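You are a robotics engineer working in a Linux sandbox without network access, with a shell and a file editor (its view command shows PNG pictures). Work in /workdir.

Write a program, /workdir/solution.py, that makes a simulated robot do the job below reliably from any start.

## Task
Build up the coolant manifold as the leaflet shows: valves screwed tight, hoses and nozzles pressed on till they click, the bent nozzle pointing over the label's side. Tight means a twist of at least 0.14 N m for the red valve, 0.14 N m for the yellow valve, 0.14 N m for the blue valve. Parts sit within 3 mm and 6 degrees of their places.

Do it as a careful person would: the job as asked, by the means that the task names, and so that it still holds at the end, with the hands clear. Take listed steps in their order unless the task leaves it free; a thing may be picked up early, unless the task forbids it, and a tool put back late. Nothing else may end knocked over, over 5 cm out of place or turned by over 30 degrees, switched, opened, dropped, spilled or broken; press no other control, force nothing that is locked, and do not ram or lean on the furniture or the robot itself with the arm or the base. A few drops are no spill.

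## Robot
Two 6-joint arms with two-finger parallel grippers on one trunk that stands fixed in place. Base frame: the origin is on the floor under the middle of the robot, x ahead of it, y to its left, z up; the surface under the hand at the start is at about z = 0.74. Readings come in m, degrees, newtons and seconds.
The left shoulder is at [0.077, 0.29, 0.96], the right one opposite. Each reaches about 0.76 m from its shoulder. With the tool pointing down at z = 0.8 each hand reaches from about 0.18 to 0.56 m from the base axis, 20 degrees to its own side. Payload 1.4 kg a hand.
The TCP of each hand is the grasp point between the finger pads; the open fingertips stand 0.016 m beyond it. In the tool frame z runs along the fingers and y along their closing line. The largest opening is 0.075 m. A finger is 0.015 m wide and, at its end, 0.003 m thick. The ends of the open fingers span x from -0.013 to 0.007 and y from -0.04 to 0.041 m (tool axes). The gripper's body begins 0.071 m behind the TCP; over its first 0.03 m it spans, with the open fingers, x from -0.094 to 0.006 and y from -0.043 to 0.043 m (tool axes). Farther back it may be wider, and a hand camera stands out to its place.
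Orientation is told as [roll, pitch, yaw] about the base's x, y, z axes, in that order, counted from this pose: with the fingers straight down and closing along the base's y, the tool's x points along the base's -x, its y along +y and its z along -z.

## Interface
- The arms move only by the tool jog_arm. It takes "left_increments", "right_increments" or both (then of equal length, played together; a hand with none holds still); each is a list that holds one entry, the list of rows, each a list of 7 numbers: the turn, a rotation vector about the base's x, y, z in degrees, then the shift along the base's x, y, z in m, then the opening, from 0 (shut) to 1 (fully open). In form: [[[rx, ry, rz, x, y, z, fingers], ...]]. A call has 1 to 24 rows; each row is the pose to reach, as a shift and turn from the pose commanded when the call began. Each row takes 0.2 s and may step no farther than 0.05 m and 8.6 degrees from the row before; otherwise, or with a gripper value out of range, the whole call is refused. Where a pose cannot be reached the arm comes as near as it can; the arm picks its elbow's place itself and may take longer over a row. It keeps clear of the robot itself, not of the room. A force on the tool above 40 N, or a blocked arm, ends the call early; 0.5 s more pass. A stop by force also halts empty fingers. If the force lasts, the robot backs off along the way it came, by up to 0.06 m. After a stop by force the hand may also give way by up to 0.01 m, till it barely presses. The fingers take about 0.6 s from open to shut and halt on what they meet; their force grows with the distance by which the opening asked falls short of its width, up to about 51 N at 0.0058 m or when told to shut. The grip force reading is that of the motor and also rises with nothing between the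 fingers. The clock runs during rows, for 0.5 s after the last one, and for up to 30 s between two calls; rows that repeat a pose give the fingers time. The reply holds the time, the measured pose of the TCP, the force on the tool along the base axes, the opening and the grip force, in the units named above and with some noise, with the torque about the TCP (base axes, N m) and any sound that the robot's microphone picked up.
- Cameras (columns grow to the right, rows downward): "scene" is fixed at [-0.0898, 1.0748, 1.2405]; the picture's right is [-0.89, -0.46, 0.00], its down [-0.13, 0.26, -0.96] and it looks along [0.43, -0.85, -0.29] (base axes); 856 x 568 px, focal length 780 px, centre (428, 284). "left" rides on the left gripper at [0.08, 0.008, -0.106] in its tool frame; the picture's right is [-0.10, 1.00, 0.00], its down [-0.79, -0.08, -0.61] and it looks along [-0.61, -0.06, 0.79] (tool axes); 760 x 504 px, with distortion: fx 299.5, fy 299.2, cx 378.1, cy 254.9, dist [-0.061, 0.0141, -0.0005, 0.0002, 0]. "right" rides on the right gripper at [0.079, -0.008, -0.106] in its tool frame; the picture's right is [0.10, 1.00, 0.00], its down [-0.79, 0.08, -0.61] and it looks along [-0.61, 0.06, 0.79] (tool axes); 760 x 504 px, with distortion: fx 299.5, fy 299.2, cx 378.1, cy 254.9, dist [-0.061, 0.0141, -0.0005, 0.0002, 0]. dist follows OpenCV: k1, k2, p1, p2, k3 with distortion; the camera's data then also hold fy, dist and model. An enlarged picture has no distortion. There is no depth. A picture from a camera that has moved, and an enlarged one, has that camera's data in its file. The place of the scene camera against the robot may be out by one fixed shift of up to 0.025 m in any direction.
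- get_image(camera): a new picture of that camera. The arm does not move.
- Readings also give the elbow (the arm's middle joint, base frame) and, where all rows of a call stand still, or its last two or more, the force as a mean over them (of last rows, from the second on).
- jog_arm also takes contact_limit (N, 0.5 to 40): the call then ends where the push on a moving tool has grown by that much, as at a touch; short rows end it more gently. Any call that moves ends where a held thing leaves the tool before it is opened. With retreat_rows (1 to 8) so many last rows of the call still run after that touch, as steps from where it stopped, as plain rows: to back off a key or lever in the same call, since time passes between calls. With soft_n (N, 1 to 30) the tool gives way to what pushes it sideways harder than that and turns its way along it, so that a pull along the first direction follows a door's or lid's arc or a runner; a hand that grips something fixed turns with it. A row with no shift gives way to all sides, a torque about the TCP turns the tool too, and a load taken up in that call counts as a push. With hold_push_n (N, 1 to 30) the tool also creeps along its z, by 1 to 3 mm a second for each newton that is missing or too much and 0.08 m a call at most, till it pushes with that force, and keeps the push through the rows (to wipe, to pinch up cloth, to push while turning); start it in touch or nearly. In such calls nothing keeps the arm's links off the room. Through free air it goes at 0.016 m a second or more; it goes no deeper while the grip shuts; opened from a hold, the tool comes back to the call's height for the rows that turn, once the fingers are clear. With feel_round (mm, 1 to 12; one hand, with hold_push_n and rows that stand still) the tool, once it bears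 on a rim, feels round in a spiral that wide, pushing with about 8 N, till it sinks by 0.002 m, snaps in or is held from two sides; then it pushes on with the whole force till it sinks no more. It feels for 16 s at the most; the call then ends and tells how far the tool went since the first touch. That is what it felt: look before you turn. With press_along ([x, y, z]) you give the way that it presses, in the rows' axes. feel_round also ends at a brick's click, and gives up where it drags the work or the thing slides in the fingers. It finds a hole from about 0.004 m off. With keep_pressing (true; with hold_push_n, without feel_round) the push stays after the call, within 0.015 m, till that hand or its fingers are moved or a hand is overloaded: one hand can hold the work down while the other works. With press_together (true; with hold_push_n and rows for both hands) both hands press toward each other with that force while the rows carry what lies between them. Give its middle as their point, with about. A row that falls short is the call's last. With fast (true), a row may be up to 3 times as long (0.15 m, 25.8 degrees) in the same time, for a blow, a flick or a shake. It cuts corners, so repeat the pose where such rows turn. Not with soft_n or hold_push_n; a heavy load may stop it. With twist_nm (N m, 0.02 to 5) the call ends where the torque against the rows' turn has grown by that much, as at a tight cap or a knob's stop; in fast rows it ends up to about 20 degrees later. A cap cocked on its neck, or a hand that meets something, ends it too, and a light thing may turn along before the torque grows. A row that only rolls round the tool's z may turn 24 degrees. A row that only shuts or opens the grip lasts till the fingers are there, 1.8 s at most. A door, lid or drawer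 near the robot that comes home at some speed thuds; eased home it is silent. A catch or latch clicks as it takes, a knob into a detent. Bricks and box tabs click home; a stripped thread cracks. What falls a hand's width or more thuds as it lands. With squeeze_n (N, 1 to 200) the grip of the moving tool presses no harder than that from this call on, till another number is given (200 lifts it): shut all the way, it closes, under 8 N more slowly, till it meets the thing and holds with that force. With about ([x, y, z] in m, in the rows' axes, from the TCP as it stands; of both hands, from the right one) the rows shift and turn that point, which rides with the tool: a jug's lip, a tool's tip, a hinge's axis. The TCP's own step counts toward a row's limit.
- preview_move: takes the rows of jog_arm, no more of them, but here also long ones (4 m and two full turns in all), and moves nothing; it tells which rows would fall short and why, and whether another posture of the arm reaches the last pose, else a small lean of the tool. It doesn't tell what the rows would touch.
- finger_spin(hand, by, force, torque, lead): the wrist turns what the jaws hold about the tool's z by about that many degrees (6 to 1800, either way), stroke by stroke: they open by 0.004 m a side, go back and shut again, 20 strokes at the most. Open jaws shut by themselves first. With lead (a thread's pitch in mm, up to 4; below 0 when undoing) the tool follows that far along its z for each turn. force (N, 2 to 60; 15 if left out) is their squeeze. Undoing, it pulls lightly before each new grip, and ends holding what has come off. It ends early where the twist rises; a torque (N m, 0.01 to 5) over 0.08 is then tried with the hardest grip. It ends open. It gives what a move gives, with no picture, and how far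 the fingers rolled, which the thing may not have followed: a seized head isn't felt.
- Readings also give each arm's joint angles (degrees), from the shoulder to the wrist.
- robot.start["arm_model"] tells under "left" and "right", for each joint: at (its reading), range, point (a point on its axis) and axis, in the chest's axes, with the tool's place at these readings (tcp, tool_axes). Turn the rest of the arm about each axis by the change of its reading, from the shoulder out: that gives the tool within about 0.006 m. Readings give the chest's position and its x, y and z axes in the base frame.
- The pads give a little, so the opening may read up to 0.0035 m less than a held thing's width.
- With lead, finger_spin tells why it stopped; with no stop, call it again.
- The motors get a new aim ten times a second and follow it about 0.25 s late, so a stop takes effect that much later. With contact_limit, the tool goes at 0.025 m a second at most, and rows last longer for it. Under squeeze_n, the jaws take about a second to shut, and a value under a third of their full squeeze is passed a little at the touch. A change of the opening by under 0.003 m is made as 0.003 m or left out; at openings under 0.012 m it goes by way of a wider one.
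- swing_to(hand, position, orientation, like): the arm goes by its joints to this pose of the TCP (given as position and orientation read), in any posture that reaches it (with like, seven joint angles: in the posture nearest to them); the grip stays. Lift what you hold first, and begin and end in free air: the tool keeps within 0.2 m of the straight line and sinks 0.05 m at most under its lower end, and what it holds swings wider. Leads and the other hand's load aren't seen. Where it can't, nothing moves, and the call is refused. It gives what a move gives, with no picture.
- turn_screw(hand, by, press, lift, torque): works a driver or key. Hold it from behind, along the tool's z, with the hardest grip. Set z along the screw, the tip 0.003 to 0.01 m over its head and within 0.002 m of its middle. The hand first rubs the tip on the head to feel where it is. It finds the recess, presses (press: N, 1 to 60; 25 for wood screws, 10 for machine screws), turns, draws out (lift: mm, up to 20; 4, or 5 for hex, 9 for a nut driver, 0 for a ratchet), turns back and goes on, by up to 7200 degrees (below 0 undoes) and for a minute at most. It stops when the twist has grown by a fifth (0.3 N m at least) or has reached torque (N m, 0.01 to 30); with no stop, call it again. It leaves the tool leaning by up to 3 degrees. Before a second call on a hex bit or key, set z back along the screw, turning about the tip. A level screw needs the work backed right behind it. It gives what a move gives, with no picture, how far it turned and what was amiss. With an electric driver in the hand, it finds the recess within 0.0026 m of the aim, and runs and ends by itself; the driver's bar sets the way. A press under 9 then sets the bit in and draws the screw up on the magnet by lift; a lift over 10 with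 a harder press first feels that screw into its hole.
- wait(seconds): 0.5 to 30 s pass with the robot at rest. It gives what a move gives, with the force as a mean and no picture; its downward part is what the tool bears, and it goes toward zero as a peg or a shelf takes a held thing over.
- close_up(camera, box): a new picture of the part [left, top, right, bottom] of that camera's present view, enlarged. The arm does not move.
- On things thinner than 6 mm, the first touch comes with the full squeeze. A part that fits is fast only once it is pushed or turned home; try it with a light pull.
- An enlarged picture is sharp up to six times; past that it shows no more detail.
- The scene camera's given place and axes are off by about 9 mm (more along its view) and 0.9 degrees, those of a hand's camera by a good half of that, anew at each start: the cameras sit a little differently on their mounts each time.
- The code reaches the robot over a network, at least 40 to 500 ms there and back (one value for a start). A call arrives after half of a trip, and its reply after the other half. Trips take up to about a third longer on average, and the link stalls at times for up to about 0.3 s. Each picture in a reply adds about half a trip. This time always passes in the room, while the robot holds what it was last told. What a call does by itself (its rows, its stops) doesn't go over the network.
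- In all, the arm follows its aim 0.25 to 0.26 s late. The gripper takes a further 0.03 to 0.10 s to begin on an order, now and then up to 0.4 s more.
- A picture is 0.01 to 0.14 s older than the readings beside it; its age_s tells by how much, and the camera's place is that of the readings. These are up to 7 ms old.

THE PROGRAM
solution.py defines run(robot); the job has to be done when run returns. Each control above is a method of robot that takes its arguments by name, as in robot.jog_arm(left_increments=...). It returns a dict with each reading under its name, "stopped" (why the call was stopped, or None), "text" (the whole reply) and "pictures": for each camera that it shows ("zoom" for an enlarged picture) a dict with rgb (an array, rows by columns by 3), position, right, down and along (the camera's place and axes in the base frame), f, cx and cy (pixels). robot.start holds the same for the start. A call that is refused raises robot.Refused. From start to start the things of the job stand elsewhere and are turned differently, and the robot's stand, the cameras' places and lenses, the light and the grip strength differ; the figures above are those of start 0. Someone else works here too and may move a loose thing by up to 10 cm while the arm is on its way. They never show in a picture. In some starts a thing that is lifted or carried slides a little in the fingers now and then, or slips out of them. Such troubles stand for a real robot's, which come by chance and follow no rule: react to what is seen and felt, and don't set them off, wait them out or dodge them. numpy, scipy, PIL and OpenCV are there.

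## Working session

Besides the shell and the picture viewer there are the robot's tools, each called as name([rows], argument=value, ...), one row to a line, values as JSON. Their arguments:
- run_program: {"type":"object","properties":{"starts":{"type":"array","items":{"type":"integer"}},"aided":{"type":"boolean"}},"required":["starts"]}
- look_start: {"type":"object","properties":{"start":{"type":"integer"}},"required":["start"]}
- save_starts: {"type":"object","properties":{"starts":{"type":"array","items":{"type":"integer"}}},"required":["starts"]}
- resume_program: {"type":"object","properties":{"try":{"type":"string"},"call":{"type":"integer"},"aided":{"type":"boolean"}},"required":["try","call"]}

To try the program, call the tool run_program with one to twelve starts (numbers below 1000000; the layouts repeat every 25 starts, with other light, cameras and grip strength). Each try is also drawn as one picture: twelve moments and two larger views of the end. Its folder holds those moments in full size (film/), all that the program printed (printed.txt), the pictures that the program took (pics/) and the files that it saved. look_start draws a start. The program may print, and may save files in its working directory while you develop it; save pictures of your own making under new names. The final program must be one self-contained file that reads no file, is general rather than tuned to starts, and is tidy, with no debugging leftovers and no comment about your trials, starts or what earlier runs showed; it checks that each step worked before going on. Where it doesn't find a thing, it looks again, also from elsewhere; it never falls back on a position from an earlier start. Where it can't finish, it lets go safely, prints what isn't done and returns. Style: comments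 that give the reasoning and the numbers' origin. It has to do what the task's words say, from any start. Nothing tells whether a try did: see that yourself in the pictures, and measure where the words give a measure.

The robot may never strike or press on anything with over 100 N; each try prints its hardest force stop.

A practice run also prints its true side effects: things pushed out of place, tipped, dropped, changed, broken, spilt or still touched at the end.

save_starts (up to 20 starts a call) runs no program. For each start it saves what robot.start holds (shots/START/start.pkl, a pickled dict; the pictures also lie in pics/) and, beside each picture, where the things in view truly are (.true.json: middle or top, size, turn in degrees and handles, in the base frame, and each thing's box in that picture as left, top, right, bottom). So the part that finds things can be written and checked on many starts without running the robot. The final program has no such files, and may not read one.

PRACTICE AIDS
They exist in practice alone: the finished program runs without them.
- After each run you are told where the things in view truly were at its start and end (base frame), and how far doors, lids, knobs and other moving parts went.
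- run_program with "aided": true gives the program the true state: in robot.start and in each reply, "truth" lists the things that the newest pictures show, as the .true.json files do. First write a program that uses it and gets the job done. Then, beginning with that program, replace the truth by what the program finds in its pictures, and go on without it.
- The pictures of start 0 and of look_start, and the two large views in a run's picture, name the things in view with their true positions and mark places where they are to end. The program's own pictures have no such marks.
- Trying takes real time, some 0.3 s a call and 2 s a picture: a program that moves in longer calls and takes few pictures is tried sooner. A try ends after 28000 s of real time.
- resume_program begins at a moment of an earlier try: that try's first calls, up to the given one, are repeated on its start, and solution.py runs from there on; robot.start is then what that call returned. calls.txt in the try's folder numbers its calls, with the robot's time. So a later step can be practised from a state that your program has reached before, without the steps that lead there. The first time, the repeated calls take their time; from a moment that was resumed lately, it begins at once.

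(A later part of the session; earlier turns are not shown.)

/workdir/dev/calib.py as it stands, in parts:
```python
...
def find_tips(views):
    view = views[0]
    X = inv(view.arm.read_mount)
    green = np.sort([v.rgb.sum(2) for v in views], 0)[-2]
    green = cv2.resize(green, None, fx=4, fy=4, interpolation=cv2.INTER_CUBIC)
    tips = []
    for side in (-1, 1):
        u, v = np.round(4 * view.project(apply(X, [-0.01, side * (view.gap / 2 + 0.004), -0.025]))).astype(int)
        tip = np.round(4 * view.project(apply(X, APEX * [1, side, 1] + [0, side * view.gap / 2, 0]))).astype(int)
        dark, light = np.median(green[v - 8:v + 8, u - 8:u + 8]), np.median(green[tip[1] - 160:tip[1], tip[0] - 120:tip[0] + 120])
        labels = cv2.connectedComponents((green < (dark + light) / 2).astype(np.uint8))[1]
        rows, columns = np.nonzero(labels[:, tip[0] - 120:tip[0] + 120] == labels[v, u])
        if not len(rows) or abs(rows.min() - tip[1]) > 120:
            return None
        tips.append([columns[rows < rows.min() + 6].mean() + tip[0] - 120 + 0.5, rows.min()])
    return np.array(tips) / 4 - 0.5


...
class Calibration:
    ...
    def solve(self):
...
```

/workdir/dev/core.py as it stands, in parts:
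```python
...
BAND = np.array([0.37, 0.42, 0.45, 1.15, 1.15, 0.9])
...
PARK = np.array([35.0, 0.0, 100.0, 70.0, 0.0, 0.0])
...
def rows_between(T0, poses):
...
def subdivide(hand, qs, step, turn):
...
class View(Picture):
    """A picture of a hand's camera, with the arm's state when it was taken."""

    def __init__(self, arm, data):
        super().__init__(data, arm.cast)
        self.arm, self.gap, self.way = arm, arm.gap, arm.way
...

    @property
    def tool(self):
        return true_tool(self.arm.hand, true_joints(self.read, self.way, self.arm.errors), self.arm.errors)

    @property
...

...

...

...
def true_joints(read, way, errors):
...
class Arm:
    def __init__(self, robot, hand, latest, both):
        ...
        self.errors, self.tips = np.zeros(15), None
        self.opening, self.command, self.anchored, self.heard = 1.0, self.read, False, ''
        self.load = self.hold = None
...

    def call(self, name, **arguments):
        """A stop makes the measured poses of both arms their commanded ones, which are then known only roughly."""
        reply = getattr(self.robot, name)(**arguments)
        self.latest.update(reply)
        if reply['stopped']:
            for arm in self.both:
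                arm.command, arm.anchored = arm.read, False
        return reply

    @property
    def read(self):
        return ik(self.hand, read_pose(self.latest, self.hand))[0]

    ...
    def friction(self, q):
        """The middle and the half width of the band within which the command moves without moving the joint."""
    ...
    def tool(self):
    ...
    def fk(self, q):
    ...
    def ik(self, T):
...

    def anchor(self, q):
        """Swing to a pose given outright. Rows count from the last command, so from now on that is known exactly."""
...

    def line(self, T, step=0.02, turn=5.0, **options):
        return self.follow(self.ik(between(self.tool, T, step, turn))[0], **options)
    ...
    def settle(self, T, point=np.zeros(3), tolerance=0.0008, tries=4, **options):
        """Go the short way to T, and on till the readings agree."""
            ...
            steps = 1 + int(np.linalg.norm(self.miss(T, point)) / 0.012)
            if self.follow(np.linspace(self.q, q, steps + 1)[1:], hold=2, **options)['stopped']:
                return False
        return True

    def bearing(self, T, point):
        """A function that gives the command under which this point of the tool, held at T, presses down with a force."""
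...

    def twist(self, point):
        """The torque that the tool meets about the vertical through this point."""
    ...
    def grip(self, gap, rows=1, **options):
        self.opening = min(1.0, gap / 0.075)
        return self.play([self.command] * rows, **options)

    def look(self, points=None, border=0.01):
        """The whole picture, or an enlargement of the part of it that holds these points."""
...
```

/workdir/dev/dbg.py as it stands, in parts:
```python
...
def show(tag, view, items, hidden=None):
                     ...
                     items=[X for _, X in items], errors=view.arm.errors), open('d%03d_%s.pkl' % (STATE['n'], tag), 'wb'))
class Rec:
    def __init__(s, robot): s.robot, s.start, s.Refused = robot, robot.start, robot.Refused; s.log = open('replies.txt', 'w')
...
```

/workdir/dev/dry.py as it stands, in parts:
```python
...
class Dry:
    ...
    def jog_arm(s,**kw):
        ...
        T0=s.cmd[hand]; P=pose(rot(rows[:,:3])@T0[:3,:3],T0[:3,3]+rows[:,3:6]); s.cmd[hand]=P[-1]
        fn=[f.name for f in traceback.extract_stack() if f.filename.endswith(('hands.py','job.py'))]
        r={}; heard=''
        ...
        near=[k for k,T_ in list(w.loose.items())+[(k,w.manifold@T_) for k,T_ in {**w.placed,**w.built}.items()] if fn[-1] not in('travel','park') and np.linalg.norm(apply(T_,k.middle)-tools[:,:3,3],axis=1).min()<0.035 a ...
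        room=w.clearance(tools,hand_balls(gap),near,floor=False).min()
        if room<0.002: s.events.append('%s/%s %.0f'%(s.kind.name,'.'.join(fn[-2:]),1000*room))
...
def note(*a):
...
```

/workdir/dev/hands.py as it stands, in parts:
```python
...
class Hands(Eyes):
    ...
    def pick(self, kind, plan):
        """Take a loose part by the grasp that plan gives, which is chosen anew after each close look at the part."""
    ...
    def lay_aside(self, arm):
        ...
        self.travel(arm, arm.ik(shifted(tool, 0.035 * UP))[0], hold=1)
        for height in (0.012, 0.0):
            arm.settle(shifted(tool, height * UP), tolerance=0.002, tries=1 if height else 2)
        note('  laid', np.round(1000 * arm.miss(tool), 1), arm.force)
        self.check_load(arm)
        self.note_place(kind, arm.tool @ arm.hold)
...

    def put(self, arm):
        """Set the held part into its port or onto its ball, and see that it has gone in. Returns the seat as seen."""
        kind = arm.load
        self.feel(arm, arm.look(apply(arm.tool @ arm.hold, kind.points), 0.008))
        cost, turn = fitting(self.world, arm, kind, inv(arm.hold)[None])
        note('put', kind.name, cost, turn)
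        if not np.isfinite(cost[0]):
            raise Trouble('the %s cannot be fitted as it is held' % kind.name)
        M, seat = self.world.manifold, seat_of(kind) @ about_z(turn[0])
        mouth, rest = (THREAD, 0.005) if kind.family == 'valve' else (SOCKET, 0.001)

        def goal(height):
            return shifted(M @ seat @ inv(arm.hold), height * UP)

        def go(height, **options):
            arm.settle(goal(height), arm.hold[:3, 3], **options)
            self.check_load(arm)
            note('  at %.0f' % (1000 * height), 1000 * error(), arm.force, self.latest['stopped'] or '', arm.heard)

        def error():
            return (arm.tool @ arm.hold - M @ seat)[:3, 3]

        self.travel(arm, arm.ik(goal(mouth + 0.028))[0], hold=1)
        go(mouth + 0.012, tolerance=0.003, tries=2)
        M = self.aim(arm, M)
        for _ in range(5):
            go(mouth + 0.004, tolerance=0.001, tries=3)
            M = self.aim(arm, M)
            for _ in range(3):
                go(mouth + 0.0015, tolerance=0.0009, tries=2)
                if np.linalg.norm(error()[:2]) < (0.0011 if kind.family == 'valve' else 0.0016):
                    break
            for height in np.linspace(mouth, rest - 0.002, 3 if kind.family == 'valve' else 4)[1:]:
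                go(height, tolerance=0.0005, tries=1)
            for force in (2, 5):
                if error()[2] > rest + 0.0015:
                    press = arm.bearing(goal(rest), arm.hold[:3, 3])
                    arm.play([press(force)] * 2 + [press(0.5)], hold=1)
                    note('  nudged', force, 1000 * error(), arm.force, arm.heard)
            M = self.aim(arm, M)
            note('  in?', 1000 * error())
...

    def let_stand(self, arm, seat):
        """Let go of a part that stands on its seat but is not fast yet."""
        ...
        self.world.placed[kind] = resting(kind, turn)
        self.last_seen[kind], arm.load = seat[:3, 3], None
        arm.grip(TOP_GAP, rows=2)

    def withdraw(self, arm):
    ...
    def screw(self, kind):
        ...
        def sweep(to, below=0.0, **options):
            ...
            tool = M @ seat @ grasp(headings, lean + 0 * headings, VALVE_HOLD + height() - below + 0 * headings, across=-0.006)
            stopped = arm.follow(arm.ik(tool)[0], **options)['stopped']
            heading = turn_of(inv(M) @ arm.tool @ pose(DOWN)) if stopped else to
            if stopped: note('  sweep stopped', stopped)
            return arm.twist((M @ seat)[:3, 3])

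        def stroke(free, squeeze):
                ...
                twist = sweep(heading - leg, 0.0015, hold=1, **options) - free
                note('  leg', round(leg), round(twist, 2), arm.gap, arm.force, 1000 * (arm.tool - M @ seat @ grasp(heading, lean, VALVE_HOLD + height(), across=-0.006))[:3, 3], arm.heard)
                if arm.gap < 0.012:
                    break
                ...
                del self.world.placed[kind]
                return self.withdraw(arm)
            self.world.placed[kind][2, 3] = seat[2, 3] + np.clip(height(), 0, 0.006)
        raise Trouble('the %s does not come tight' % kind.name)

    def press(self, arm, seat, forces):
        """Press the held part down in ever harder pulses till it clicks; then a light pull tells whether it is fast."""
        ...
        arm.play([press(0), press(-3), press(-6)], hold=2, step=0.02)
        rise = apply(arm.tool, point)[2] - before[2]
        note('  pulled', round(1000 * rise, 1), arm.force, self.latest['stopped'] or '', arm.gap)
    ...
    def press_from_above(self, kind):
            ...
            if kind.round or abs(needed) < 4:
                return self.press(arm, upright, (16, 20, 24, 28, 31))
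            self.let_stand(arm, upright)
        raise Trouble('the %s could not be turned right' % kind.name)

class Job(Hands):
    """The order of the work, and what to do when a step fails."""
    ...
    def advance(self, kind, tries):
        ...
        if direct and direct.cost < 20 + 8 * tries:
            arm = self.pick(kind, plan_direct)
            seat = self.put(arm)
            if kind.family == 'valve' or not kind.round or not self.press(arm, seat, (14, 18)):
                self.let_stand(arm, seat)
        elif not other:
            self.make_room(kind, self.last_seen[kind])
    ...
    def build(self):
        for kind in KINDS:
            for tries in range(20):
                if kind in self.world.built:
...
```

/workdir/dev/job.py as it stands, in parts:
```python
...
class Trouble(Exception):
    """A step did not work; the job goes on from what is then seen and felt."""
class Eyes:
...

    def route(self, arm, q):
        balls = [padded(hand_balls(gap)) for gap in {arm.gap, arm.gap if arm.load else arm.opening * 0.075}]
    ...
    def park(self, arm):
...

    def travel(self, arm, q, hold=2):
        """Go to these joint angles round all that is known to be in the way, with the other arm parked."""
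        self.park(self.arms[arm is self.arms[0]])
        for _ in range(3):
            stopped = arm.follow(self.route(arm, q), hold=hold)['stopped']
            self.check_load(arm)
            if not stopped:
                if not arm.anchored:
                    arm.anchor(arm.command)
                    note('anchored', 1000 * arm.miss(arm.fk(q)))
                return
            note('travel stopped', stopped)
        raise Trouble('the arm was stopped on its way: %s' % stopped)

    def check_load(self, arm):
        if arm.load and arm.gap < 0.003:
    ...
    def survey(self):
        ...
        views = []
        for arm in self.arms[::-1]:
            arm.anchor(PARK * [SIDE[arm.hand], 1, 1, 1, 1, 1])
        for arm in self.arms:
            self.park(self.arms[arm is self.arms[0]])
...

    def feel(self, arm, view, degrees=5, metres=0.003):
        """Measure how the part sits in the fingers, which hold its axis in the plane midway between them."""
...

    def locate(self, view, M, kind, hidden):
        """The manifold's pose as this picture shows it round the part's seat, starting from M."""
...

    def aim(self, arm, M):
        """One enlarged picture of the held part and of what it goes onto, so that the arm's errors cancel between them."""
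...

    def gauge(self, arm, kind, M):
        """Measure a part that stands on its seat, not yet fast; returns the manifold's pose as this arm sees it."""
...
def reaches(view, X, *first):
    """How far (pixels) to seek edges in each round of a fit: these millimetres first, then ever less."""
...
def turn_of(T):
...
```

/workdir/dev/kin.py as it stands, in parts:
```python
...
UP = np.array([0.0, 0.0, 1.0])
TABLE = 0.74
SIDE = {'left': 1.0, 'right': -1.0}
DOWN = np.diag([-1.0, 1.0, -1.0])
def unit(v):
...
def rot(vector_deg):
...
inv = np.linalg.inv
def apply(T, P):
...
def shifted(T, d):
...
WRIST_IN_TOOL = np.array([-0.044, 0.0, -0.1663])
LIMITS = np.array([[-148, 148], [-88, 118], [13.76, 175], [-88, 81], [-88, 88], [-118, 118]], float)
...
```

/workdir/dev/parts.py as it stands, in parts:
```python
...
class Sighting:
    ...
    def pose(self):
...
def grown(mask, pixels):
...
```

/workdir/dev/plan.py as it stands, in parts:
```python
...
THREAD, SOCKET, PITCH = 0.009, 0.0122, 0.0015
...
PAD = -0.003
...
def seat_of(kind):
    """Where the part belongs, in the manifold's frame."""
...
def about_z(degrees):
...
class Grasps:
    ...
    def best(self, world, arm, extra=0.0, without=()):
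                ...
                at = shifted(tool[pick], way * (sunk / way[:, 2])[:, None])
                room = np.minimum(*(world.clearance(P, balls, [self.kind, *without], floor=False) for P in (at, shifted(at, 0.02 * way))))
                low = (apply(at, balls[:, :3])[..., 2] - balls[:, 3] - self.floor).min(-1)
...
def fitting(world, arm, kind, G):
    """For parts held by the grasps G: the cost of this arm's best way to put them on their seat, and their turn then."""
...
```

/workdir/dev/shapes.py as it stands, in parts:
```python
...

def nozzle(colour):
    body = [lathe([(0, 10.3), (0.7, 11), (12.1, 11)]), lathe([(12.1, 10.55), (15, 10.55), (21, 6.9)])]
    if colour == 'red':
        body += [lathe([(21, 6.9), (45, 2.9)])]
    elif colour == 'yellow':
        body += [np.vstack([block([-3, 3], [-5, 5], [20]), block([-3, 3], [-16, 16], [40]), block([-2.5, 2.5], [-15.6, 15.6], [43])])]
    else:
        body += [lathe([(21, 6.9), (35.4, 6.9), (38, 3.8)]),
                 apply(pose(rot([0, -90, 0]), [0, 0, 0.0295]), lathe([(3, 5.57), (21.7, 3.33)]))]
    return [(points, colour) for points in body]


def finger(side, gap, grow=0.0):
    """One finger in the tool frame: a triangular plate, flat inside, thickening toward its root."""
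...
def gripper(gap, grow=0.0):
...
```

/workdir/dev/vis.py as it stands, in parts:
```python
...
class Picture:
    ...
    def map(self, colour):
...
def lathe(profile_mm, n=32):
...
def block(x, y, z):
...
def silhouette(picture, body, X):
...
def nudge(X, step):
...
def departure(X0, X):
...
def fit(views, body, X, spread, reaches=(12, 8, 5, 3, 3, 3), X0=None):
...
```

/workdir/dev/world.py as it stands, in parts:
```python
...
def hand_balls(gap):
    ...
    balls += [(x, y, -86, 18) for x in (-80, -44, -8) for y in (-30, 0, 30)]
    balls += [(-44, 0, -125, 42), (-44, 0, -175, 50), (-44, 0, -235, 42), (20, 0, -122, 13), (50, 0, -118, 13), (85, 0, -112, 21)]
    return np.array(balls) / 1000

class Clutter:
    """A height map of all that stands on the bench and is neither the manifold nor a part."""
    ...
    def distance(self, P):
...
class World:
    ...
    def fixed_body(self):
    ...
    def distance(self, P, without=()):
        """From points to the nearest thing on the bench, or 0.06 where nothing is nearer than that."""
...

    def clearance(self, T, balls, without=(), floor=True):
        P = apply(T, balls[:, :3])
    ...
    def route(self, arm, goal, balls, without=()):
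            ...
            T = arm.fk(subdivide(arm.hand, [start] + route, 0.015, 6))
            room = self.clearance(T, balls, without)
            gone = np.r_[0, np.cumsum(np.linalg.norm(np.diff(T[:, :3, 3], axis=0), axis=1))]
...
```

View /tmp/m.png

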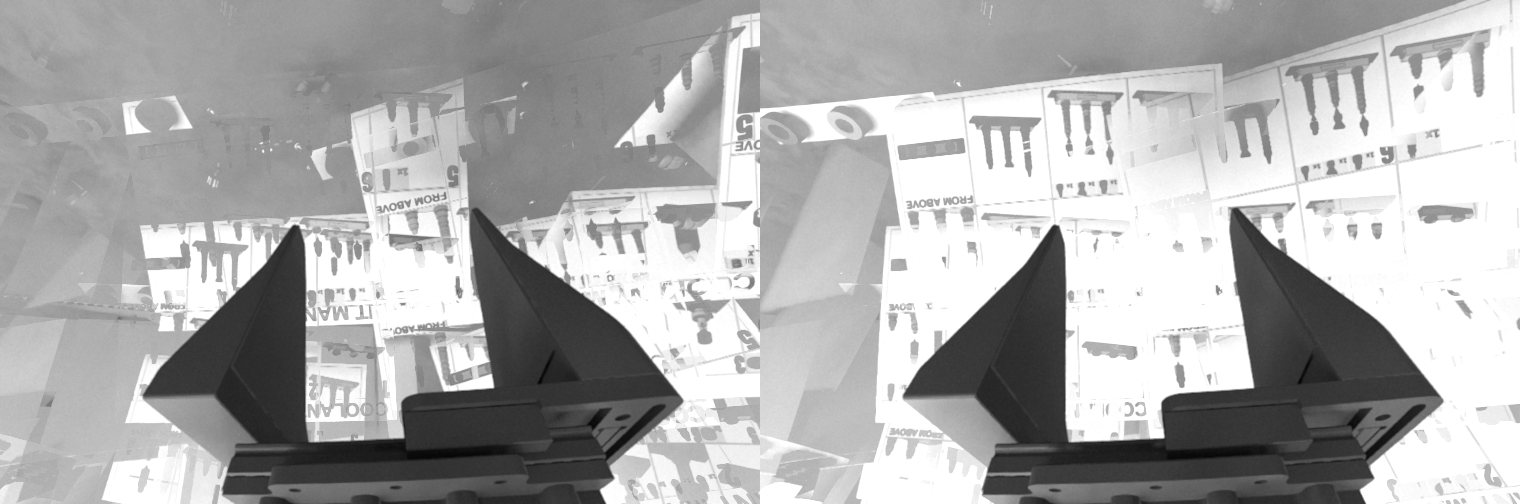

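```bash
cd /workdir/dev; cp core.py old/core_043.py; cp world.py old/world_043.py; cp plan.py old/plan_043.py; python3 - <<'E'
import re
def sub(f,a,b,n=1):
    s=open(f).read(); assert s.count(a)>=1,(f,a); assert n==0 or s.count(a)==n,(f,a,s.count(a)); open(f,'w').write(s.replace(a,b))
def between(f,a,b,new):
    s=open(f).read(); i=s.index(a); j=s.index(b,i); open(f,'w').write(s[:i]+new+s[j:])
sub('calib.py',"np.median(green[tip[1] - 160:tip[1], tip[0] - 120:tip[0] + 120])","np.percentile(green[tip[1] - 160:tip[1], tip[0] - 120:tip[0] + 120], 15)")
sub('calib.py',"green","bright",0)
between('shapes.py','def nozzle(','def finger(','''def nozzle(colour):
    body = [lathe([(0, 10.3), (0.7, 11), (12.1, 11)]), lathe([(12.1, 10.45), (15, 10.45), (20.8, 6.8)])]
    if colour == 'red':
        body += [lathe([(20.8, 6.8), (44.5, 2.85)])]
    elif colour == 'yellow':
        body += [np.vstack([block([-3, 3], [-5, 5], [20]), block([-3, 3], [-16, 16], [39.5]), block([-2.5, 2.5], [-15.6, 15.6], [42.5])])]
    else:
        body += [lathe([(20.8, 6.8), (35, 6.8), (37.5, 3.8)]),
                 apply(pose(rot([0, -90, 0]), [0, 0, 0.0292]), lathe([(3, 5.5), (21.5, 3.3)]))]
    return [(points, colour) for points in body]


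''')
# stops and anchoring
between('core.py','    def call(self','    @property\n    def read(','''    def call(self, name, **arguments):
        """A stop, or a row out of reach, changes the commanded poses, which are then known only roughly."""
        reply = getattr(self.robot, name)(**arguments)
        self.latest.update(reply)
        self.clicked |= any(sound in str(reply.get('heard')) for sound in ('snap', 'click'))
        if reply['stopped'] or 'out of reach' in reply['text']:
            note('STOP', reply['stopped'] or 'out of reach', self.read.round())
            for arm in self.both:
                arm.command, arm.anchored = arm.read, False
        return reply

''')
sub('core.py',"self.opening, self.command, self.anchored, self.heard = 1.0, self.read, False, ''","self.opening, self.command, self.anchored, self.clicked = 1.0, self.read, False, False")
between('core.py','    def anchor(self','    def line(self','''    def anchor(self):
        """Rows count from the last command. Where that is in doubt, swing to the present pose, which is given outright."""
        if not self.anchored:
            q = self.read + self.friction(self.read)[0]
            T = fk(self.hand, q)[0]
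            angles = Rotation.from_matrix(T[:3, :3] @ DOWN).as_euler('xyz', degrees=True)
            try:
                if not self.call('swing_to', hand=self.hand, position=T[:3, 3].tolist(), orientation=angles.tolist(),
                                 like=list(self.latest[self.hand + '_joint angles']))['stopped']:
                    self.command, self.anchored = q, True
            except self.robot.Refused as refusal:
                note('swing refused', refusal)

    def play(self, commands, step=0.045, turn=8.2, first=0, hold=0, **options):
        """Send a path of joint commands as rows; first and hold are rows that stand still before and after it.
        Returns whether all rows ran as told."""
        self.anchor()
        commands = np.clip(commands, LIMITS[:, 0] + 0.5, LIMITS[:, 1] - 0.5)
        path = subdivide(self.hand, [self.command] + list(commands), step, turn)
        path = np.concatenate([path[:1]] * first + [path] + [path[-1:]] * hold)
        poses = fk(self.hand, path)[0]
        for k in range(0, len(poses) - 1, 24):
            rows = [[*map(float, row), float(self.opening)] for row in rows_between(poses[k], poses[k + 1:k + 25])]
            self.command = path[k + len(rows)]
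            reply = self.call('jog_arm', **{self.hand + '_increments': [rows]}, **options)
            lag(self, path[k + len(rows)], reply)
            if reply['stopped'] or 'out of reach' in reply['text']:
                return False
        return True

    def follow(self, qs, **options):
        """Take the true joints through these angles; each command leads by the friction that it has to overcome."""
        self.anchor()
        start, read, way = self.q, self.read, self.way
        at, lead, commands = start, self.command - read, []
        for q in qs:
            moves = np.abs(q - at) > 0.03
            wanted = np.where(moves, np.sign(q - at), way)
            middle, band = self.friction(q)
            anew = moves & ((wanted * way < 0.6) | (np.abs(q - start) > 3) | (np.abs(lead - middle) > 2 * band))
            lead, at, way = np.where(anew, middle + wanted * band, lead), np.where(moves, q, at), wanted
            commands.append(at - (true_joints(at - self.errors[:6], way, self.errors) - at + self.errors[:6]) + lead)
        done = self.play(commands, **options)
        miss = self.command - self.read - middle - way * band
        if done and self.anchored and options.get('hold') and np.abs(miss).max() < 1.2:
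            miss = miss * (moves & (np.abs(at - start) > 1))
            self.bias, self.band = self.bias + 0.15 * miss, np.clip(self.band + 0.15 * way * miss, 0.4 * BAND, 1.8 * BAND)
        return done

''')
sub('core.py','''            if self.follow(np.linspace(self.q, q, steps + 1)[1:], hold=2, **options)['stopped']:
                return False
        return True
''','''            self.follow(np.linspace(self.q, q, steps + 1)[1:], hold=2, **options)
''')
sub('core.py','''        return self.play([self.command] * rows, **options)
''','''        self.anchor()
        return self.play([self.command] * rows, **options)
''')
sub('dbg.py','class Rec:','''def lag(arm, command, reply):
    d = departure(fk(arm.hand, arm.read)[0], fk(arm.hand, command)[0])
    print(STATE['n'], arm.hand, round(1000 * np.linalg.norm(d[3:]), 1), round(np.degrees(np.linalg.norm(d[:3])), 1), int(bool(reply['stopped'])), *(command - arm.read).round(2), *arm.read.round(1), file=LAGS); LAGS.flush()
LAGS = open('lags.txt', 'w')
class Rec:''')
between('job.py','    def travel(self','    def check_load','''    def travel(self, arm, q, hold=2):
        """Go to these joint angles round all that is known to be in the way, with the other arm parked."""
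        self.park(self.arms[arm is self.arms[0]])
        for limit in (1.5, 2.5, 5):
            arm.follow(self.route(arm, q), hold=hold)
            self.check_load(arm)
            if np.abs(arm.q - q).max() < limit:
                return
            note('travel missed', arm.q - q)
            arm.anchored = False
        raise Trouble('the %s arm does not get through' % arm.hand)

''')
sub('job.py','''        for arm in self.arms[::-1]:
            arm.anchor(PARK * [SIDE[arm.hand], 1, 1, 1, 1, 1])
''','''        self.park(self.arms[0])
''')
between('job.py','    def feel(self','    def locate(self','''    def feel(self, arm, view, hidden=0, again=False):
        """Measure how the part sits in the fingers, which hold its axis in the plane midway between them. The first
        picture, over the plain bench, is the surest; later ones only follow a slide or a turn between the pads."""
        kind, H = arm.load, arm.hold
        if not again:
            H = pose(Rotation.align_vectors([H[:3, 2] * [1, 0, 1]], [H[:3, 2]])[0].as_matrix() @ H[:3, :3], H[:3, 3] * [1, 0, 1])
        across, pad, zero = H[1, :3], apply(inv(H), [PAD, 0, 0.004]), np.zeros(3)
        depth = np.cross(across, UP)
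        # Its freedoms, per degree and mm: a turn between the pads, about its axis and out of their plane; three shifts.
        ways = np.array([np.radians(np.r_[axis, np.cross(pad, axis)]) for axis in (across, UP, depth)]
                        + [np.r_[zero, axis] / 1000 for axis in (UP, depth, across)])
        wide, narrow = np.array([[5, 6, 1, 3, 3, 0.7], [1.5, 0.5, 0.03, 2, 0.15, 0.02]]) * [1, 0.01 if kind.round else 1, 1, 1, 1, 1]
        hidden = silhouette(view, gripper(view.gap, 0.5), inv(arm.mount)) | hidden
        best = None
        for swing, slide, sigma in [(0, 0, narrow)] * again + [(*start, wide) for start in ((0, 0), (-12, 0), (12, 0), (0, -6), (0, 6), (-25, 0), (25, 0))]:
            X = nudge(inv(arm.mount) @ H, swing * ways[0] + slide * ways[3])
            tried = fit([(view, hidden)], kind.body, X, (ways.T * sigma ** 2) @ ways, reaches(view, X, 4, 3))
            best = tried if best is None or tried[2] > best[2] + (0.2 if again else 0.08) else best
            if best[2] > (0.6 if again else 0.8):
                break
        X, covariance, share = best
        show('held', view, [(kind.body, X)], hidden)
        note('held', kind.name, round(share, 2), np.round(np.linalg.solve(ways.T, departure(H, arm.mount @ X)), 1), 'gap', arm.gap)
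        if share > 0.45:
            arm.hold = arm.mount @ X
        elif not again:
            raise Trouble('the %s sits oddly in the fingers' % kind.name)

''')
between('job.py','    def aim(self','    def gauge(self','''    def aim(self, arm, M, apart=True):
        """One enlarged picture of the held part and of what it goes onto, so that the arm's errors cancel between them."""
        kind = arm.load
        target = apply(M @ seat_of(kind), lathe([(-25, 16), (10, 16)], 8))
        view = arm.look(np.vstack([target, apply(arm.tool @ arm.hold, kind.points)]), 0.008)
        if apart:
            self.feel(arm, view, grown(silhouette(view, self.world.fixed_body(), inv(view.camera) @ M), 5), again=True)
        return self.locate(view, M, kind, grown(view.hidden | silhouette(view, kind.body, inv(arm.mount) @ arm.hold), 3))

''')
# wrist in the clearance
sub('world.py',"balls += [(-44, 0, -125, 42), (-44, 0, -175, 50), (-44, 0, -235, 42), (20","balls += [(-44, 0, -125, 42), (-44, 0, -175, 42), (20")
sub('world.py',"class Clutter:",'''def wrist_balls(hand, T):
    """The wrist as balls in the base frame, for tool poses T: its tilt motor stands 88 mm out from the hand's axis."""
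    centre = T[..., :3, 3] + T[..., :3, :3] @ WRIST_IN_TOOL
    across = unit(np.cross(UP, centre - [0.06, 0.3 * SIDE[hand], 0]))
    out = unit(np.cross(T[..., :3, 2], across))
    back = np.cross(out, across)
    places = [centre + a * out + b * back for a, b in ((0.042, 0), (0.068, 0), (0.02, 0.07))]
    return np.stack(places, -2), np.array([0.042, 0.042, 0.054])


class Clutter:''')
between('world.py','    def clearance(self','    def route(self','''    def clearance(self, arm, T, balls, without=(), floor=True):
        """The least room round the wrist and these balls of the hand, for each tool pose."""
        wrist, radii = wrist_balls(arm.hand, T)
        P = np.concatenate([apply(T, balls[:, :3]), wrist], -2)
        nearest = self.distance(P, without)
        return ((np.minimum(nearest, P[..., 2] - TABLE) if floor else nearest) - np.r_[balls[:, 3], radii]).min(-1)

''')
sub('world.py','self.clearance(T, balls','self.clearance(arm, T, balls')
sub('plan.py','world.clearance(','world.clearance(arm, ',0)
sub('dry.py','w.clearance(','w.clearance(arm,',0)
# hands
sub('hands.py','''        for height in (0.012, 0.0):
            arm.settle(shifted(tool, height * UP), tolerance=0.002, tries=1 if height else 2)
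        note('  laid', np.round(1000 * arm.miss(tool), 1), arm.force)
''','''        for height in (0.012, 0.005, 0.001):
            arm.settle(shifted(tool, height * UP), tolerance=0.001, tries=1)
        note('  laid', np.round(1000 * arm.miss(tool), 1), arm.force)
        arm.relax()
''')
sub('core.py','    def twist(self','''    def relax(self):
        """Take back whatever the command presses with, so that the hand stays put when it lets go."""
        self.play([self.read + self.friction(self.read)[0]])

    def twist(self''')
between('hands.py','    def put(self','    def let_stand','''    def put(self, arm):
        """Set the held part into its port or onto its ball, see that it has gone in, and let it stand there."""
        kind = arm.load
        self.feel(arm, arm.look(apply(arm.tool @ arm.hold, kind.points), 0.008))
        cost, turn = fitting(self.world, arm, kind, inv(arm.hold)[None])
        note('put', kind.name, cost, turn)
        if not np.isfinite(cost[0]):
            raise Trouble('the %s cannot be fitted as it is held' % kind.name)
        M, seat = self.world.manifold, seat_of(kind) @ about_z(turn[0])
        mouth, rest = (THREAD, 0.005) if kind.family == 'valve' else (SOCKET, 0.001)

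        def goal(height):
            return shifted(M @ seat @ inv(arm.hold), height * UP)

        def go(height, **options):
            arm.settle(goal(height), arm.hold[:3, 3], **options)
            self.check_load(arm)
            note('  at %.0f' % (1000 * height), 1000 * error(), arm.force, 'click' * arm.clicked)

        def error():
            return (arm.tool @ arm.hold - M @ seat)[:3, 3]

        self.travel(arm, arm.ik(goal(mouth + 0.028))[0], hold=1)
        go(mouth + 0.012, tolerance=0.003, tries=2)
        M = self.aim(arm, M)
        for _ in range(6):
            go(mouth + 0.004, tolerance=0.001, tries=3)
            M = self.aim(arm, M)
            for _ in range(3):
                go(mouth + 0.0015, tolerance=0.0009, tries=2)
                if np.linalg.norm(error()[:2]) < 0.0012:
                    break
            for height in np.linspace(mouth, rest - 0.002, 3 if kind.family == 'valve' else 4)[1:]:
                go(height, tolerance=0.0005, tries=1)
            for force in (2, 4):
                if error()[2] > rest + 0.0015:
                    press = arm.bearing(goal(rest), arm.hold[:3, 3])
                    arm.play([press(force)] * 2 + [press(0.5)], hold=1)
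                    note('  nudged', force, 1000 * error(), arm.force, 'click' * arm.clicked)
            M = self.aim(arm, M, apart=False)
            off = error()
            note('  in?', 1000 * off)
            if off[2] < rest + 0.0025 and np.linalg.norm(off[:2]) < 0.005:
                return self.let_stand(arm)
            if off[2] < mouth - 0.001:
                # It has jammed part way, and the mouth's chamfer has led it to the middle: so that is where to aim.
                arm.hold = inv(arm.tool) @ shifted(arm.tool @ arm.hold, -np.clip(off, -0.003, 0.003) * [1, 1, 0])
            arm.line(shifted(arm.tool, (mouth + 0.005 - off[2]) * UP), hold=1)
        arm.line(shifted(arm.tool, 0.03 * UP))
        raise Trouble('the %s does not go onto its seat' % kind.name)

''')
sub('hands.py','''    def let_stand(self, arm, seat):''','''    def let_stand(self, arm):''')
sub('hands.py','''        self.last_seen[kind], arm.load = seat[:3, 3], None
''','''        self.last_seen[kind], arm.load = apply(arm.tool @ arm.hold, kind.middle), None
        arm.relax()
''')
sub('hands.py','''            stopped = arm.follow(arm.ik(tool)[0], **options)['stopped']
            heading = turn_of(inv(M) @ arm.tool @ pose(DOWN)) if stopped else to
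            if stopped: note('  sweep stopped', stopped)
''','''            heading = to if arm.follow(arm.ik(tool)[0], **options) else turn_of(inv(M) @ arm.tool @ pose(DOWN))
''')
sub('hands.py',"[:3, 3], arm.heard)\n                if arm.gap < 0.012","[:3, 3])\n                if arm.gap < 0.012")
between('hands.py','    def press(self','        rise = apply','''    def press(self, arm, seat):
        """Press the held part down in ever harder pulses till it clicks; then a light pull tells whether it is fast."""
        kind, point, arm.clicked = arm.load, arm.hold[:3, 3], False
        before = apply(arm.tool, point)
        press = arm.bearing(pose(arm.tool[:3, :3], arm.tool[:3, 3] + (seat[:3, 3] - before) * [1, 1, 0]), point)
        for force in (18, 22, 26, 30):
            arm.play([press(force)] * 3 + [press(1)])
            note('  pressed', force, 1000 * (apply(arm.tool, point) - before), arm.force, 'click' * arm.clicked, arm.gap)
            self.check_load(arm)
            if arm.clicked or before[2] - apply(arm.tool, point)[2] > 0.007:
                break
        arm.play([press(0), press(-3), press(-6)], hold=2, step=0.02)
''')
sub('hands.py','''        self.withdraw(arm)
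        return True
''','''        self.withdraw(arm)
''')
sub('hands.py',"return self.press(arm, upright, (16, 20, 24, 28, 31))\n            self.let_stand(arm, upright)","return self.press(arm, upright)\n            self.let_stand(arm)")
sub('hands.py','''            arm = self.pick(kind, plan_direct)
            seat = self.put(arm)
            if kind.family == 'valve' or not kind.round or not self.press(arm, seat, (14, 18)):
                self.let_stand(arm, seat)
''','''            self.put(self.pick(kind, plan_direct))
''')
sub('hands.py','for tries in range(20):','for tries in range(TRIES):')
sub('hands.py','class Job(Hands):','TRIES = 10\n\n\nclass Job(Hands):')
E
grep -n "heard\|\['stopped'\]" core.py job.py hands.py dry.py | cut -c1-140; cat dry.py
```

```text
core.py:138:        self.clicked |= any(sound in str(reply.get('heard')) for sound in ('snap', 'click'))
core.py:139:        if reply['stopped'] or 'out of reach' in reply['text']:
core.py:140:            note('STOP', reply['stopped'] or 'out of reach', self.read.round())
core.py:196:                                 like=list(self.latest[self.hand + '_joint angles']))['stopped']:
core.py:214:            if reply['stopped'] or 'out of reach' in reply['text']:
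hands.py:30:            note('  down', np.round(1000 * arm.miss(shifted(tool, height * way)), 1), self.latest['stopped'] or '', arm.force)
hands.py:214:        note('  pulled', round(1000 * rise, 1), arm.force, self.latest['stopped'] or '', arm.gap)
dry.py:12:        s.calls+=1; return dict(stopped=None,heard='',time=s.t,**k)
dry.py:22:        r={}; heard=''
dry.py:24:        if 'press' in fn: heard='snap'; reads=[read]
dry.py:38:        out=s.reply(**r); out['heard']=heard; return out
dry.py:45:        a.both=J.arms; a.anchored=True; a.robot,a.latest,a.load,a.hold,a.heard=D,J.latest,None,None,''
"""Kinematic dry run of the whole job from the saved surveys: vision is replaced by the believed poses."""
import sys,pickle,time,traceback; sys.path.insert(0,'/workdir/dev')
import job,hands,core,plan
from hands import *
job.Job=job.Eyes
VERB='-v' in sys.argv
LOG=[]
class Dry:
    class Refused(Exception): pass
    def __init__(s,J): s.J=J; s.t=0; s.calls=0; s.worst=(1,''); s.cmd={}; s.events=[]
    def reply(s,**k):
        s.calls+=1; return dict(stopped=None,heard='',time=s.t,**k)
    def jog_arm(s,**kw):
        hand=[h for h in SIDE if h+'_increments' in kw][0]; arm=[a for a in s.J.arms if a.hand==hand][0]
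        rows=np.array(kw[hand+'_increments'][0]); assert 1<=len(rows)<=24, len(rows)
        prev=np.zeros(7)
        for x in rows:
            assert np.linalg.norm(x[3:6]-prev[3:6])<=0.05 and np.linalg.norm(rotvec(rot(x[:3])@rot(prev[:3]).T))<=8.6; assert 0<=x[6]<=1; prev=x
        s.t+=0.2*len(rows)+1.0
        T0=s.cmd[hand]; P=pose(rot(rows[:,:3])@T0[:3,:3],T0[:3,3]+rows[:,3:6]); s.cmd[hand]=P[-1]
        fn=[f.name for f in traceback.extract_stack() if f.filename.endswith(('hands.py','job.py'))]
        r={}; heard=''
        read=arm.read; reads=[]
        if 'press' in fn: heard='snap'; reads=[read]
        else:
            for q in ik(hand,P)[0]:
                middle,band=arm.friction(read); read=np.clip(read,q-middle-band,q-middle+band); reads.append(read)
        T=fk(hand,reads[-1])[0]
        r[hand+'_position']=list(T[:3,3]); r[hand+'_orientation']=list(Rotation.from_matrix(T[:3,:3]@DOWN).as_euler('xyz',degrees=True))
        gap=r[hand+'_finger_gap']=max(x[6]*0.075,0.021)
        r[hand+'_force']=[0,0,0]; w=s.J.world
        tight=any((T_-seat_of(k))[2,3]<0.0005 for k,T_ in w.placed.items())
        r[hand+'_torque']=[0,0,0.4 if tight else 0.05]
        tools=arm.fk(true_joints(np.array(reads),arm.way,arm.errors))
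        near=[k for k,T_ in list(w.loose.items())+[(k,w.manifold@T_) for k,T_ in {**w.placed,**w.built}.items()] if fn[-1] not in('travel','park') and np.linalg.norm(apply(T_,k.middle)-tools[:,:3,3],axis=1).min()<0.035 and (k is s.kind or k in column_of(s.kind))]
        room=w.clearance(arm,tools,hand_balls(gap),near,floor=False).min()
        if room<0.002: s.events.append('%s/%s %.0f'%(s.kind.name,'.'.join(fn[-2:]),1000*room))
        out=s.reply(**r); out['heard']=heard; return out
def getJ(s):
    J=pickle.load(open(f'/tmp/J{s}.pkl','rb'))
    J.world.loose={[k for k in KINDS if k.name==kk.name][0]:T for kk,T in J.world.loose.items()}
    J.__class__=hands.Job; J.world.placed={}; J.lost=set(); J.last_seen={k:apply(T,k.middle) for k,T in J.world.loose.items()}
    D=Dry(J); J.latest={}; D.kind=KINDS[0]
    for a in J.arms:
        a.both=J.arms; a.anchored=True; a.robot,a.latest,a.load,a.hold,a.heard=D,J.latest,None,None,''
        q=PARK*[SIDE[a.hand],1,1,1,1,1]; T=fk(a.hand,q)[0]; a.command=q; D.cmd[a.hand]=T; a.opening=1.0
        J.latest.update({a.hand+'_position':list(T[:3,3]),a.hand+'_orientation':list(Rotation.from_matrix(T[:3,:3]@DOWN).as_euler('xyz',degrees=True)),a.hand+'_finger_gap':0.075,a.hand+'_force':[0,0,0],'stopped':None})
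    return J,D
def note(*a):
    LOG.append(a)
    if VERB and not str(a[0]).startswith('  '): print('[%d %.0f]'%(D.calls,D.t),*a)
for m in (job,hands): m.note=note; m.show=lambda *a:None; m.checkpoint=lambda *a,**k:None; m.STATE=dict(n=0); m.print=lambda *a:None
def look(s,*a,**k): s.robot.t+=0.4; s.robot.calls+=1
Arm.look=look
def sight(s,arm,kind): arm.look()
Eyes.sight=sight
Eyes.feel=lambda s,*a,**k:None
def aim(s,arm,M): arm.look(); return M
Eyes.aim=aim
def gauge(s,arm,kind,M): arm.look(); return M
Eyes.gauge=gauge
def search(s,kind): raise Trouble('search '+kind.name)
Eyes.search=search
_pick=Hands.pick
def pick(s,kind,*a): D.kind=kind; return _pick(s,kind,*a)
Hands.pick=pick
_adv=hands.Job.advance
def adv(s,kind,*a): D.kind=kind; return _adv(s,kind,*a)
hands.Job.advance=adv
if __name__=='__main__':
  np.set_printoptions(precision=2,suppress=True,linewidth=200)
  for s in [int(a) for a in sys.argv[1:] if a[0]!='-']:
    J,D=getJ(s); LOG.clear(); t0=time.time(); res='ok'
    try: J.build()
    except Trouble as e: res=str(e)
    except Exception: res=traceback.format_exc()
    c=lambda w:sum(a[0]==w for a in LOG)
    print('L%d'%s,res,'cpu %.0f sim %.0f calls %d'%(time.time()-t0,D.t,D.calls),'lays',c('lay'),'above',c('above'),'early',[a[1] for a in LOG if a[0]=='early'],'risky',[(a[1],a[4]) for a in LOG if a[0]=='pick' and a[4]>12],
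          'trouble',sorted({str(a[1]) for a in LOG if a[0]=='TROUBLE'}),'touch',sorted(set(D.events))[:8],flush=True)
```

```bash
cd /workdir/dev; ls; wc -l kin.py vis.py shapes.py core.py calib.py parts.py world.py plan.py job.py hands.py dbg.py y1.py dry.py; cat dry.py
```

```text
arm0.py
b.sh
both.sh
calib.py
colstat.py
core.py
dbg.py
dry.py
e1.py
e10.py
e11.py
e2.py
e3.py
e4.py
e5.py
e6.py
e7.py
e8.py
e9.py
err.pkl
errfit.py
errfit2.py
errfit3.py
exp_base.py
hands.py
job.py
kin.py
last.sh
lay.py
manfit.py
mk.py
mock.py
mont.py
off.py
old
parts.py
plan.py
prof.py
rect.py
shapefit.py
shapes.py
stock.py
top.py
topmap.py
vis.py
world.py
x1.py
x10.py
x11.py
x12.py
x13.py
x14.py
x2.py
x3.py
x4.py
x5.py
x6.py
x7.py
x8.py
x9.py
y1.py
    85 kin.py
   224 vis.py
    47 shapes.py
   298 core.py
   121 calib.py
   238 parts.py
   179 world.py
   291 plan.py
   240 job.py
   322 hands.py
    59 dbg.py
     5 y1.py
    79 dry.py
  2188 total
"""Kinematic dry run of the whole job from the saved surveys: vision is replaced by the believed poses."""
import sys,pickle,time,traceback; sys.path.insert(0,'/workdir/dev')
import job,hands,core,plan
from hands import *
job.Job=job.Eyes
VERB='-v' in sys.argv
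LOG=[]
class Dry:
    class Refused(Exception): pass
    def __init__(s,J): s.J=J; s.t=0; s.calls=0; s.worst=(1,''); s.cmd={}; s.events=[]
    def reply(s,**k):
        s.calls+=1; return dict(stopped=None,heard='',time=s.t,**k)
    def jog_arm(s,**kw):
        hand=[h for h in SIDE if h+'_increments' in kw][0]; arm=[a for a in s.J.arms if a.hand==hand][0]
        rows=np.array(kw[hand+'_increments'][0]); assert 1<=len(rows)<=24, len(rows)
        prev=np.zeros(7)
        for x in rows:
            assert np.linalg.norm(x[3:6]-prev[3:6])<=0.05 and np.linalg.norm(rotvec(rot(x[:3])@rot(prev[:3]).T))<=8.6; assert 0<=x[6]<=1; prev=x
        s.t+=0.2*len(rows)+1.0
        T0=s.cmd[hand]; P=pose(rot(rows[:,:3])@T0[:3,:3],T0[:3,3]+rows[:,3:6]); s.cmd[hand]=P[-1]
        fn=[f.name for f in traceback.extract_stack() if f.filename.endswith(('hands.py','job.py'))]
        r={}; heard=''
        read=arm.read; reads=[]
        if 'press' in fn: heard='snap'; reads=[read]
        else:
            for q in ik(hand,P)[0]:
                middle,band=arm.friction(read); read=np.clip(read,q-middle-band,q-middle+band); reads.append(read)
        T=fk(hand,reads[-1])[0]
        r[hand+'_position']=list(T[:3,3]); r[hand+'_orientation']=list(Rotation.from_matrix(T[:3,:3]@DOWN).as_euler('xyz',degrees=True))
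        gap=r[hand+'_finger_gap']=max(x[6]*0.075,0.021)
        r[hand+'_force']=[0,0,0]; w=s.J.world
        tight=any((T_-seat_of(k))[2,3]<0.0005 for k,T_ in w.placed.items())
        r[hand+'_torque']=[0,0,0.4 if tight else 0.05]
        tools=arm.fk(true_joints(np.array(reads),arm.way,arm.errors))
        near=[k for k,T_ in list(w.loose.items())+[(k,w.manifold@T_) for k,T_ in {**w.placed,**w.built}.items()] if fn[-1] not in('travel','park') and np.linalg.norm(apply(T_,k.middle)-tools[:,:3,3],axis=1).min()<0.035 and (k is s.kind or k in column_of(s.kind))]
        room=w.clearance(arm,tools,hand_balls(gap),near,floor=False).min()
        if room<0.002: s.events.append('%s/%s %.0f'%(s.kind.name,'.'.join(fn[-2:]),1000*room))
        out=s.reply(**r); out['heard']=heard; return out
def getJ(s):
    J=pickle.load(open(f'/tmp/J{s}.pkl','rb'))
    J.world.loose={[k for k in KINDS if k.name==kk.name][0]:T for kk,T in J.world.loose.items()}
    J.__class__=hands.Job; J.world.placed={}; J.lost=set(); J.last_seen={k:apply(T,k.middle) for k,T in J.world.loose.items()}
    D=Dry(J); J.latest={}; D.kind=KINDS[0]
    for a in J.arms:
        a.both=J.arms; a.anchored=True; a.robot,a.latest,a.load,a.hold,a.heard=D,J.latest,None,None,''
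        q=PARK*[SIDE[a.hand],1,1,1,1,1]; T=fk(a.hand,q)[0]; a.command=q; D.cmd[a.hand]=T; a.opening=1.0
        J.latest.update({a.hand+'_position':list(T[:3,3]),a.hand+'_orientation':list(Rotation.from_matrix(T[:3,:3]@DOWN).as_euler('xyz',degrees=True)),a.hand+'_finger_gap':0.075,a.hand+'_force':[0,0,0],'stopped':None})
    return J,D
def note(*a):
    LOG.append(a)
    if VERB and not str(a[0]).startswith('  '): print('[%d %.0f]'%(D.calls,D.t),*a)
for m in (job,hands): m.note=note; m.show=lambda *a:None; m.checkpoint=lambda *a,**k:None; m.STATE=dict(n=0); m.print=lambda *a:None
def look(s,*a,**k): s.robot.t+=0.4; s.robot.calls+=1
Arm.look=look
def sight(s,arm,kind): arm.look()
Eyes.sight=sight
Eyes.feel=lambda s,*a,**k:None
def aim(s,arm,M): arm.look(); return M
Eyes.aim=aim
def gauge(s,arm,kind,M): arm.look(); return M
Eyes.gauge=gauge
def search(s,kind): raise Trouble('search '+kind.name)
Eyes.search=search
_pick=Hands.pick
def pick(s,kind,*a): D.kind=kind; return _pick(s,kind,*a)
Hands.pick=pick
_adv=hands.Job.advance
def adv(s,kind,*a): D.kind=kind; return _adv(s,kind,*a)
hands.Job.advance=adv
if __name__=='__main__':
  np.set_printoptions(precision=2,suppress=True,linewidth=200)
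  for s in [int(a) for a in sys.argv[1:] if a[0]!='-']:
    J,D=getJ(s); LOG.clear(); t0=time.time(); res='ok'
    try: J.build()
    except Trouble as e: res=str(e)
    except Exception: res=traceback.format_exc()
    c=lambda w:sum(a[0]==w for a in LOG)
    print('L%d'%s,res,'cpu %.0f sim %.0f calls %d'%(time.time()-t0,D.t,D.calls),'lays',c('lay'),'above',c('above'),'early',[a[1] for a in LOG if a[0]=='early'],'risky',[(a[1],a[4]) for a in LOG if a[0]=='pick' and a[4]>12],
          'trouble',sorted({str(a[1]) for a in LOG if a[0]=='TROUBLE'}),'touch',sorted(set(D.events))[:8],flush=True)
```

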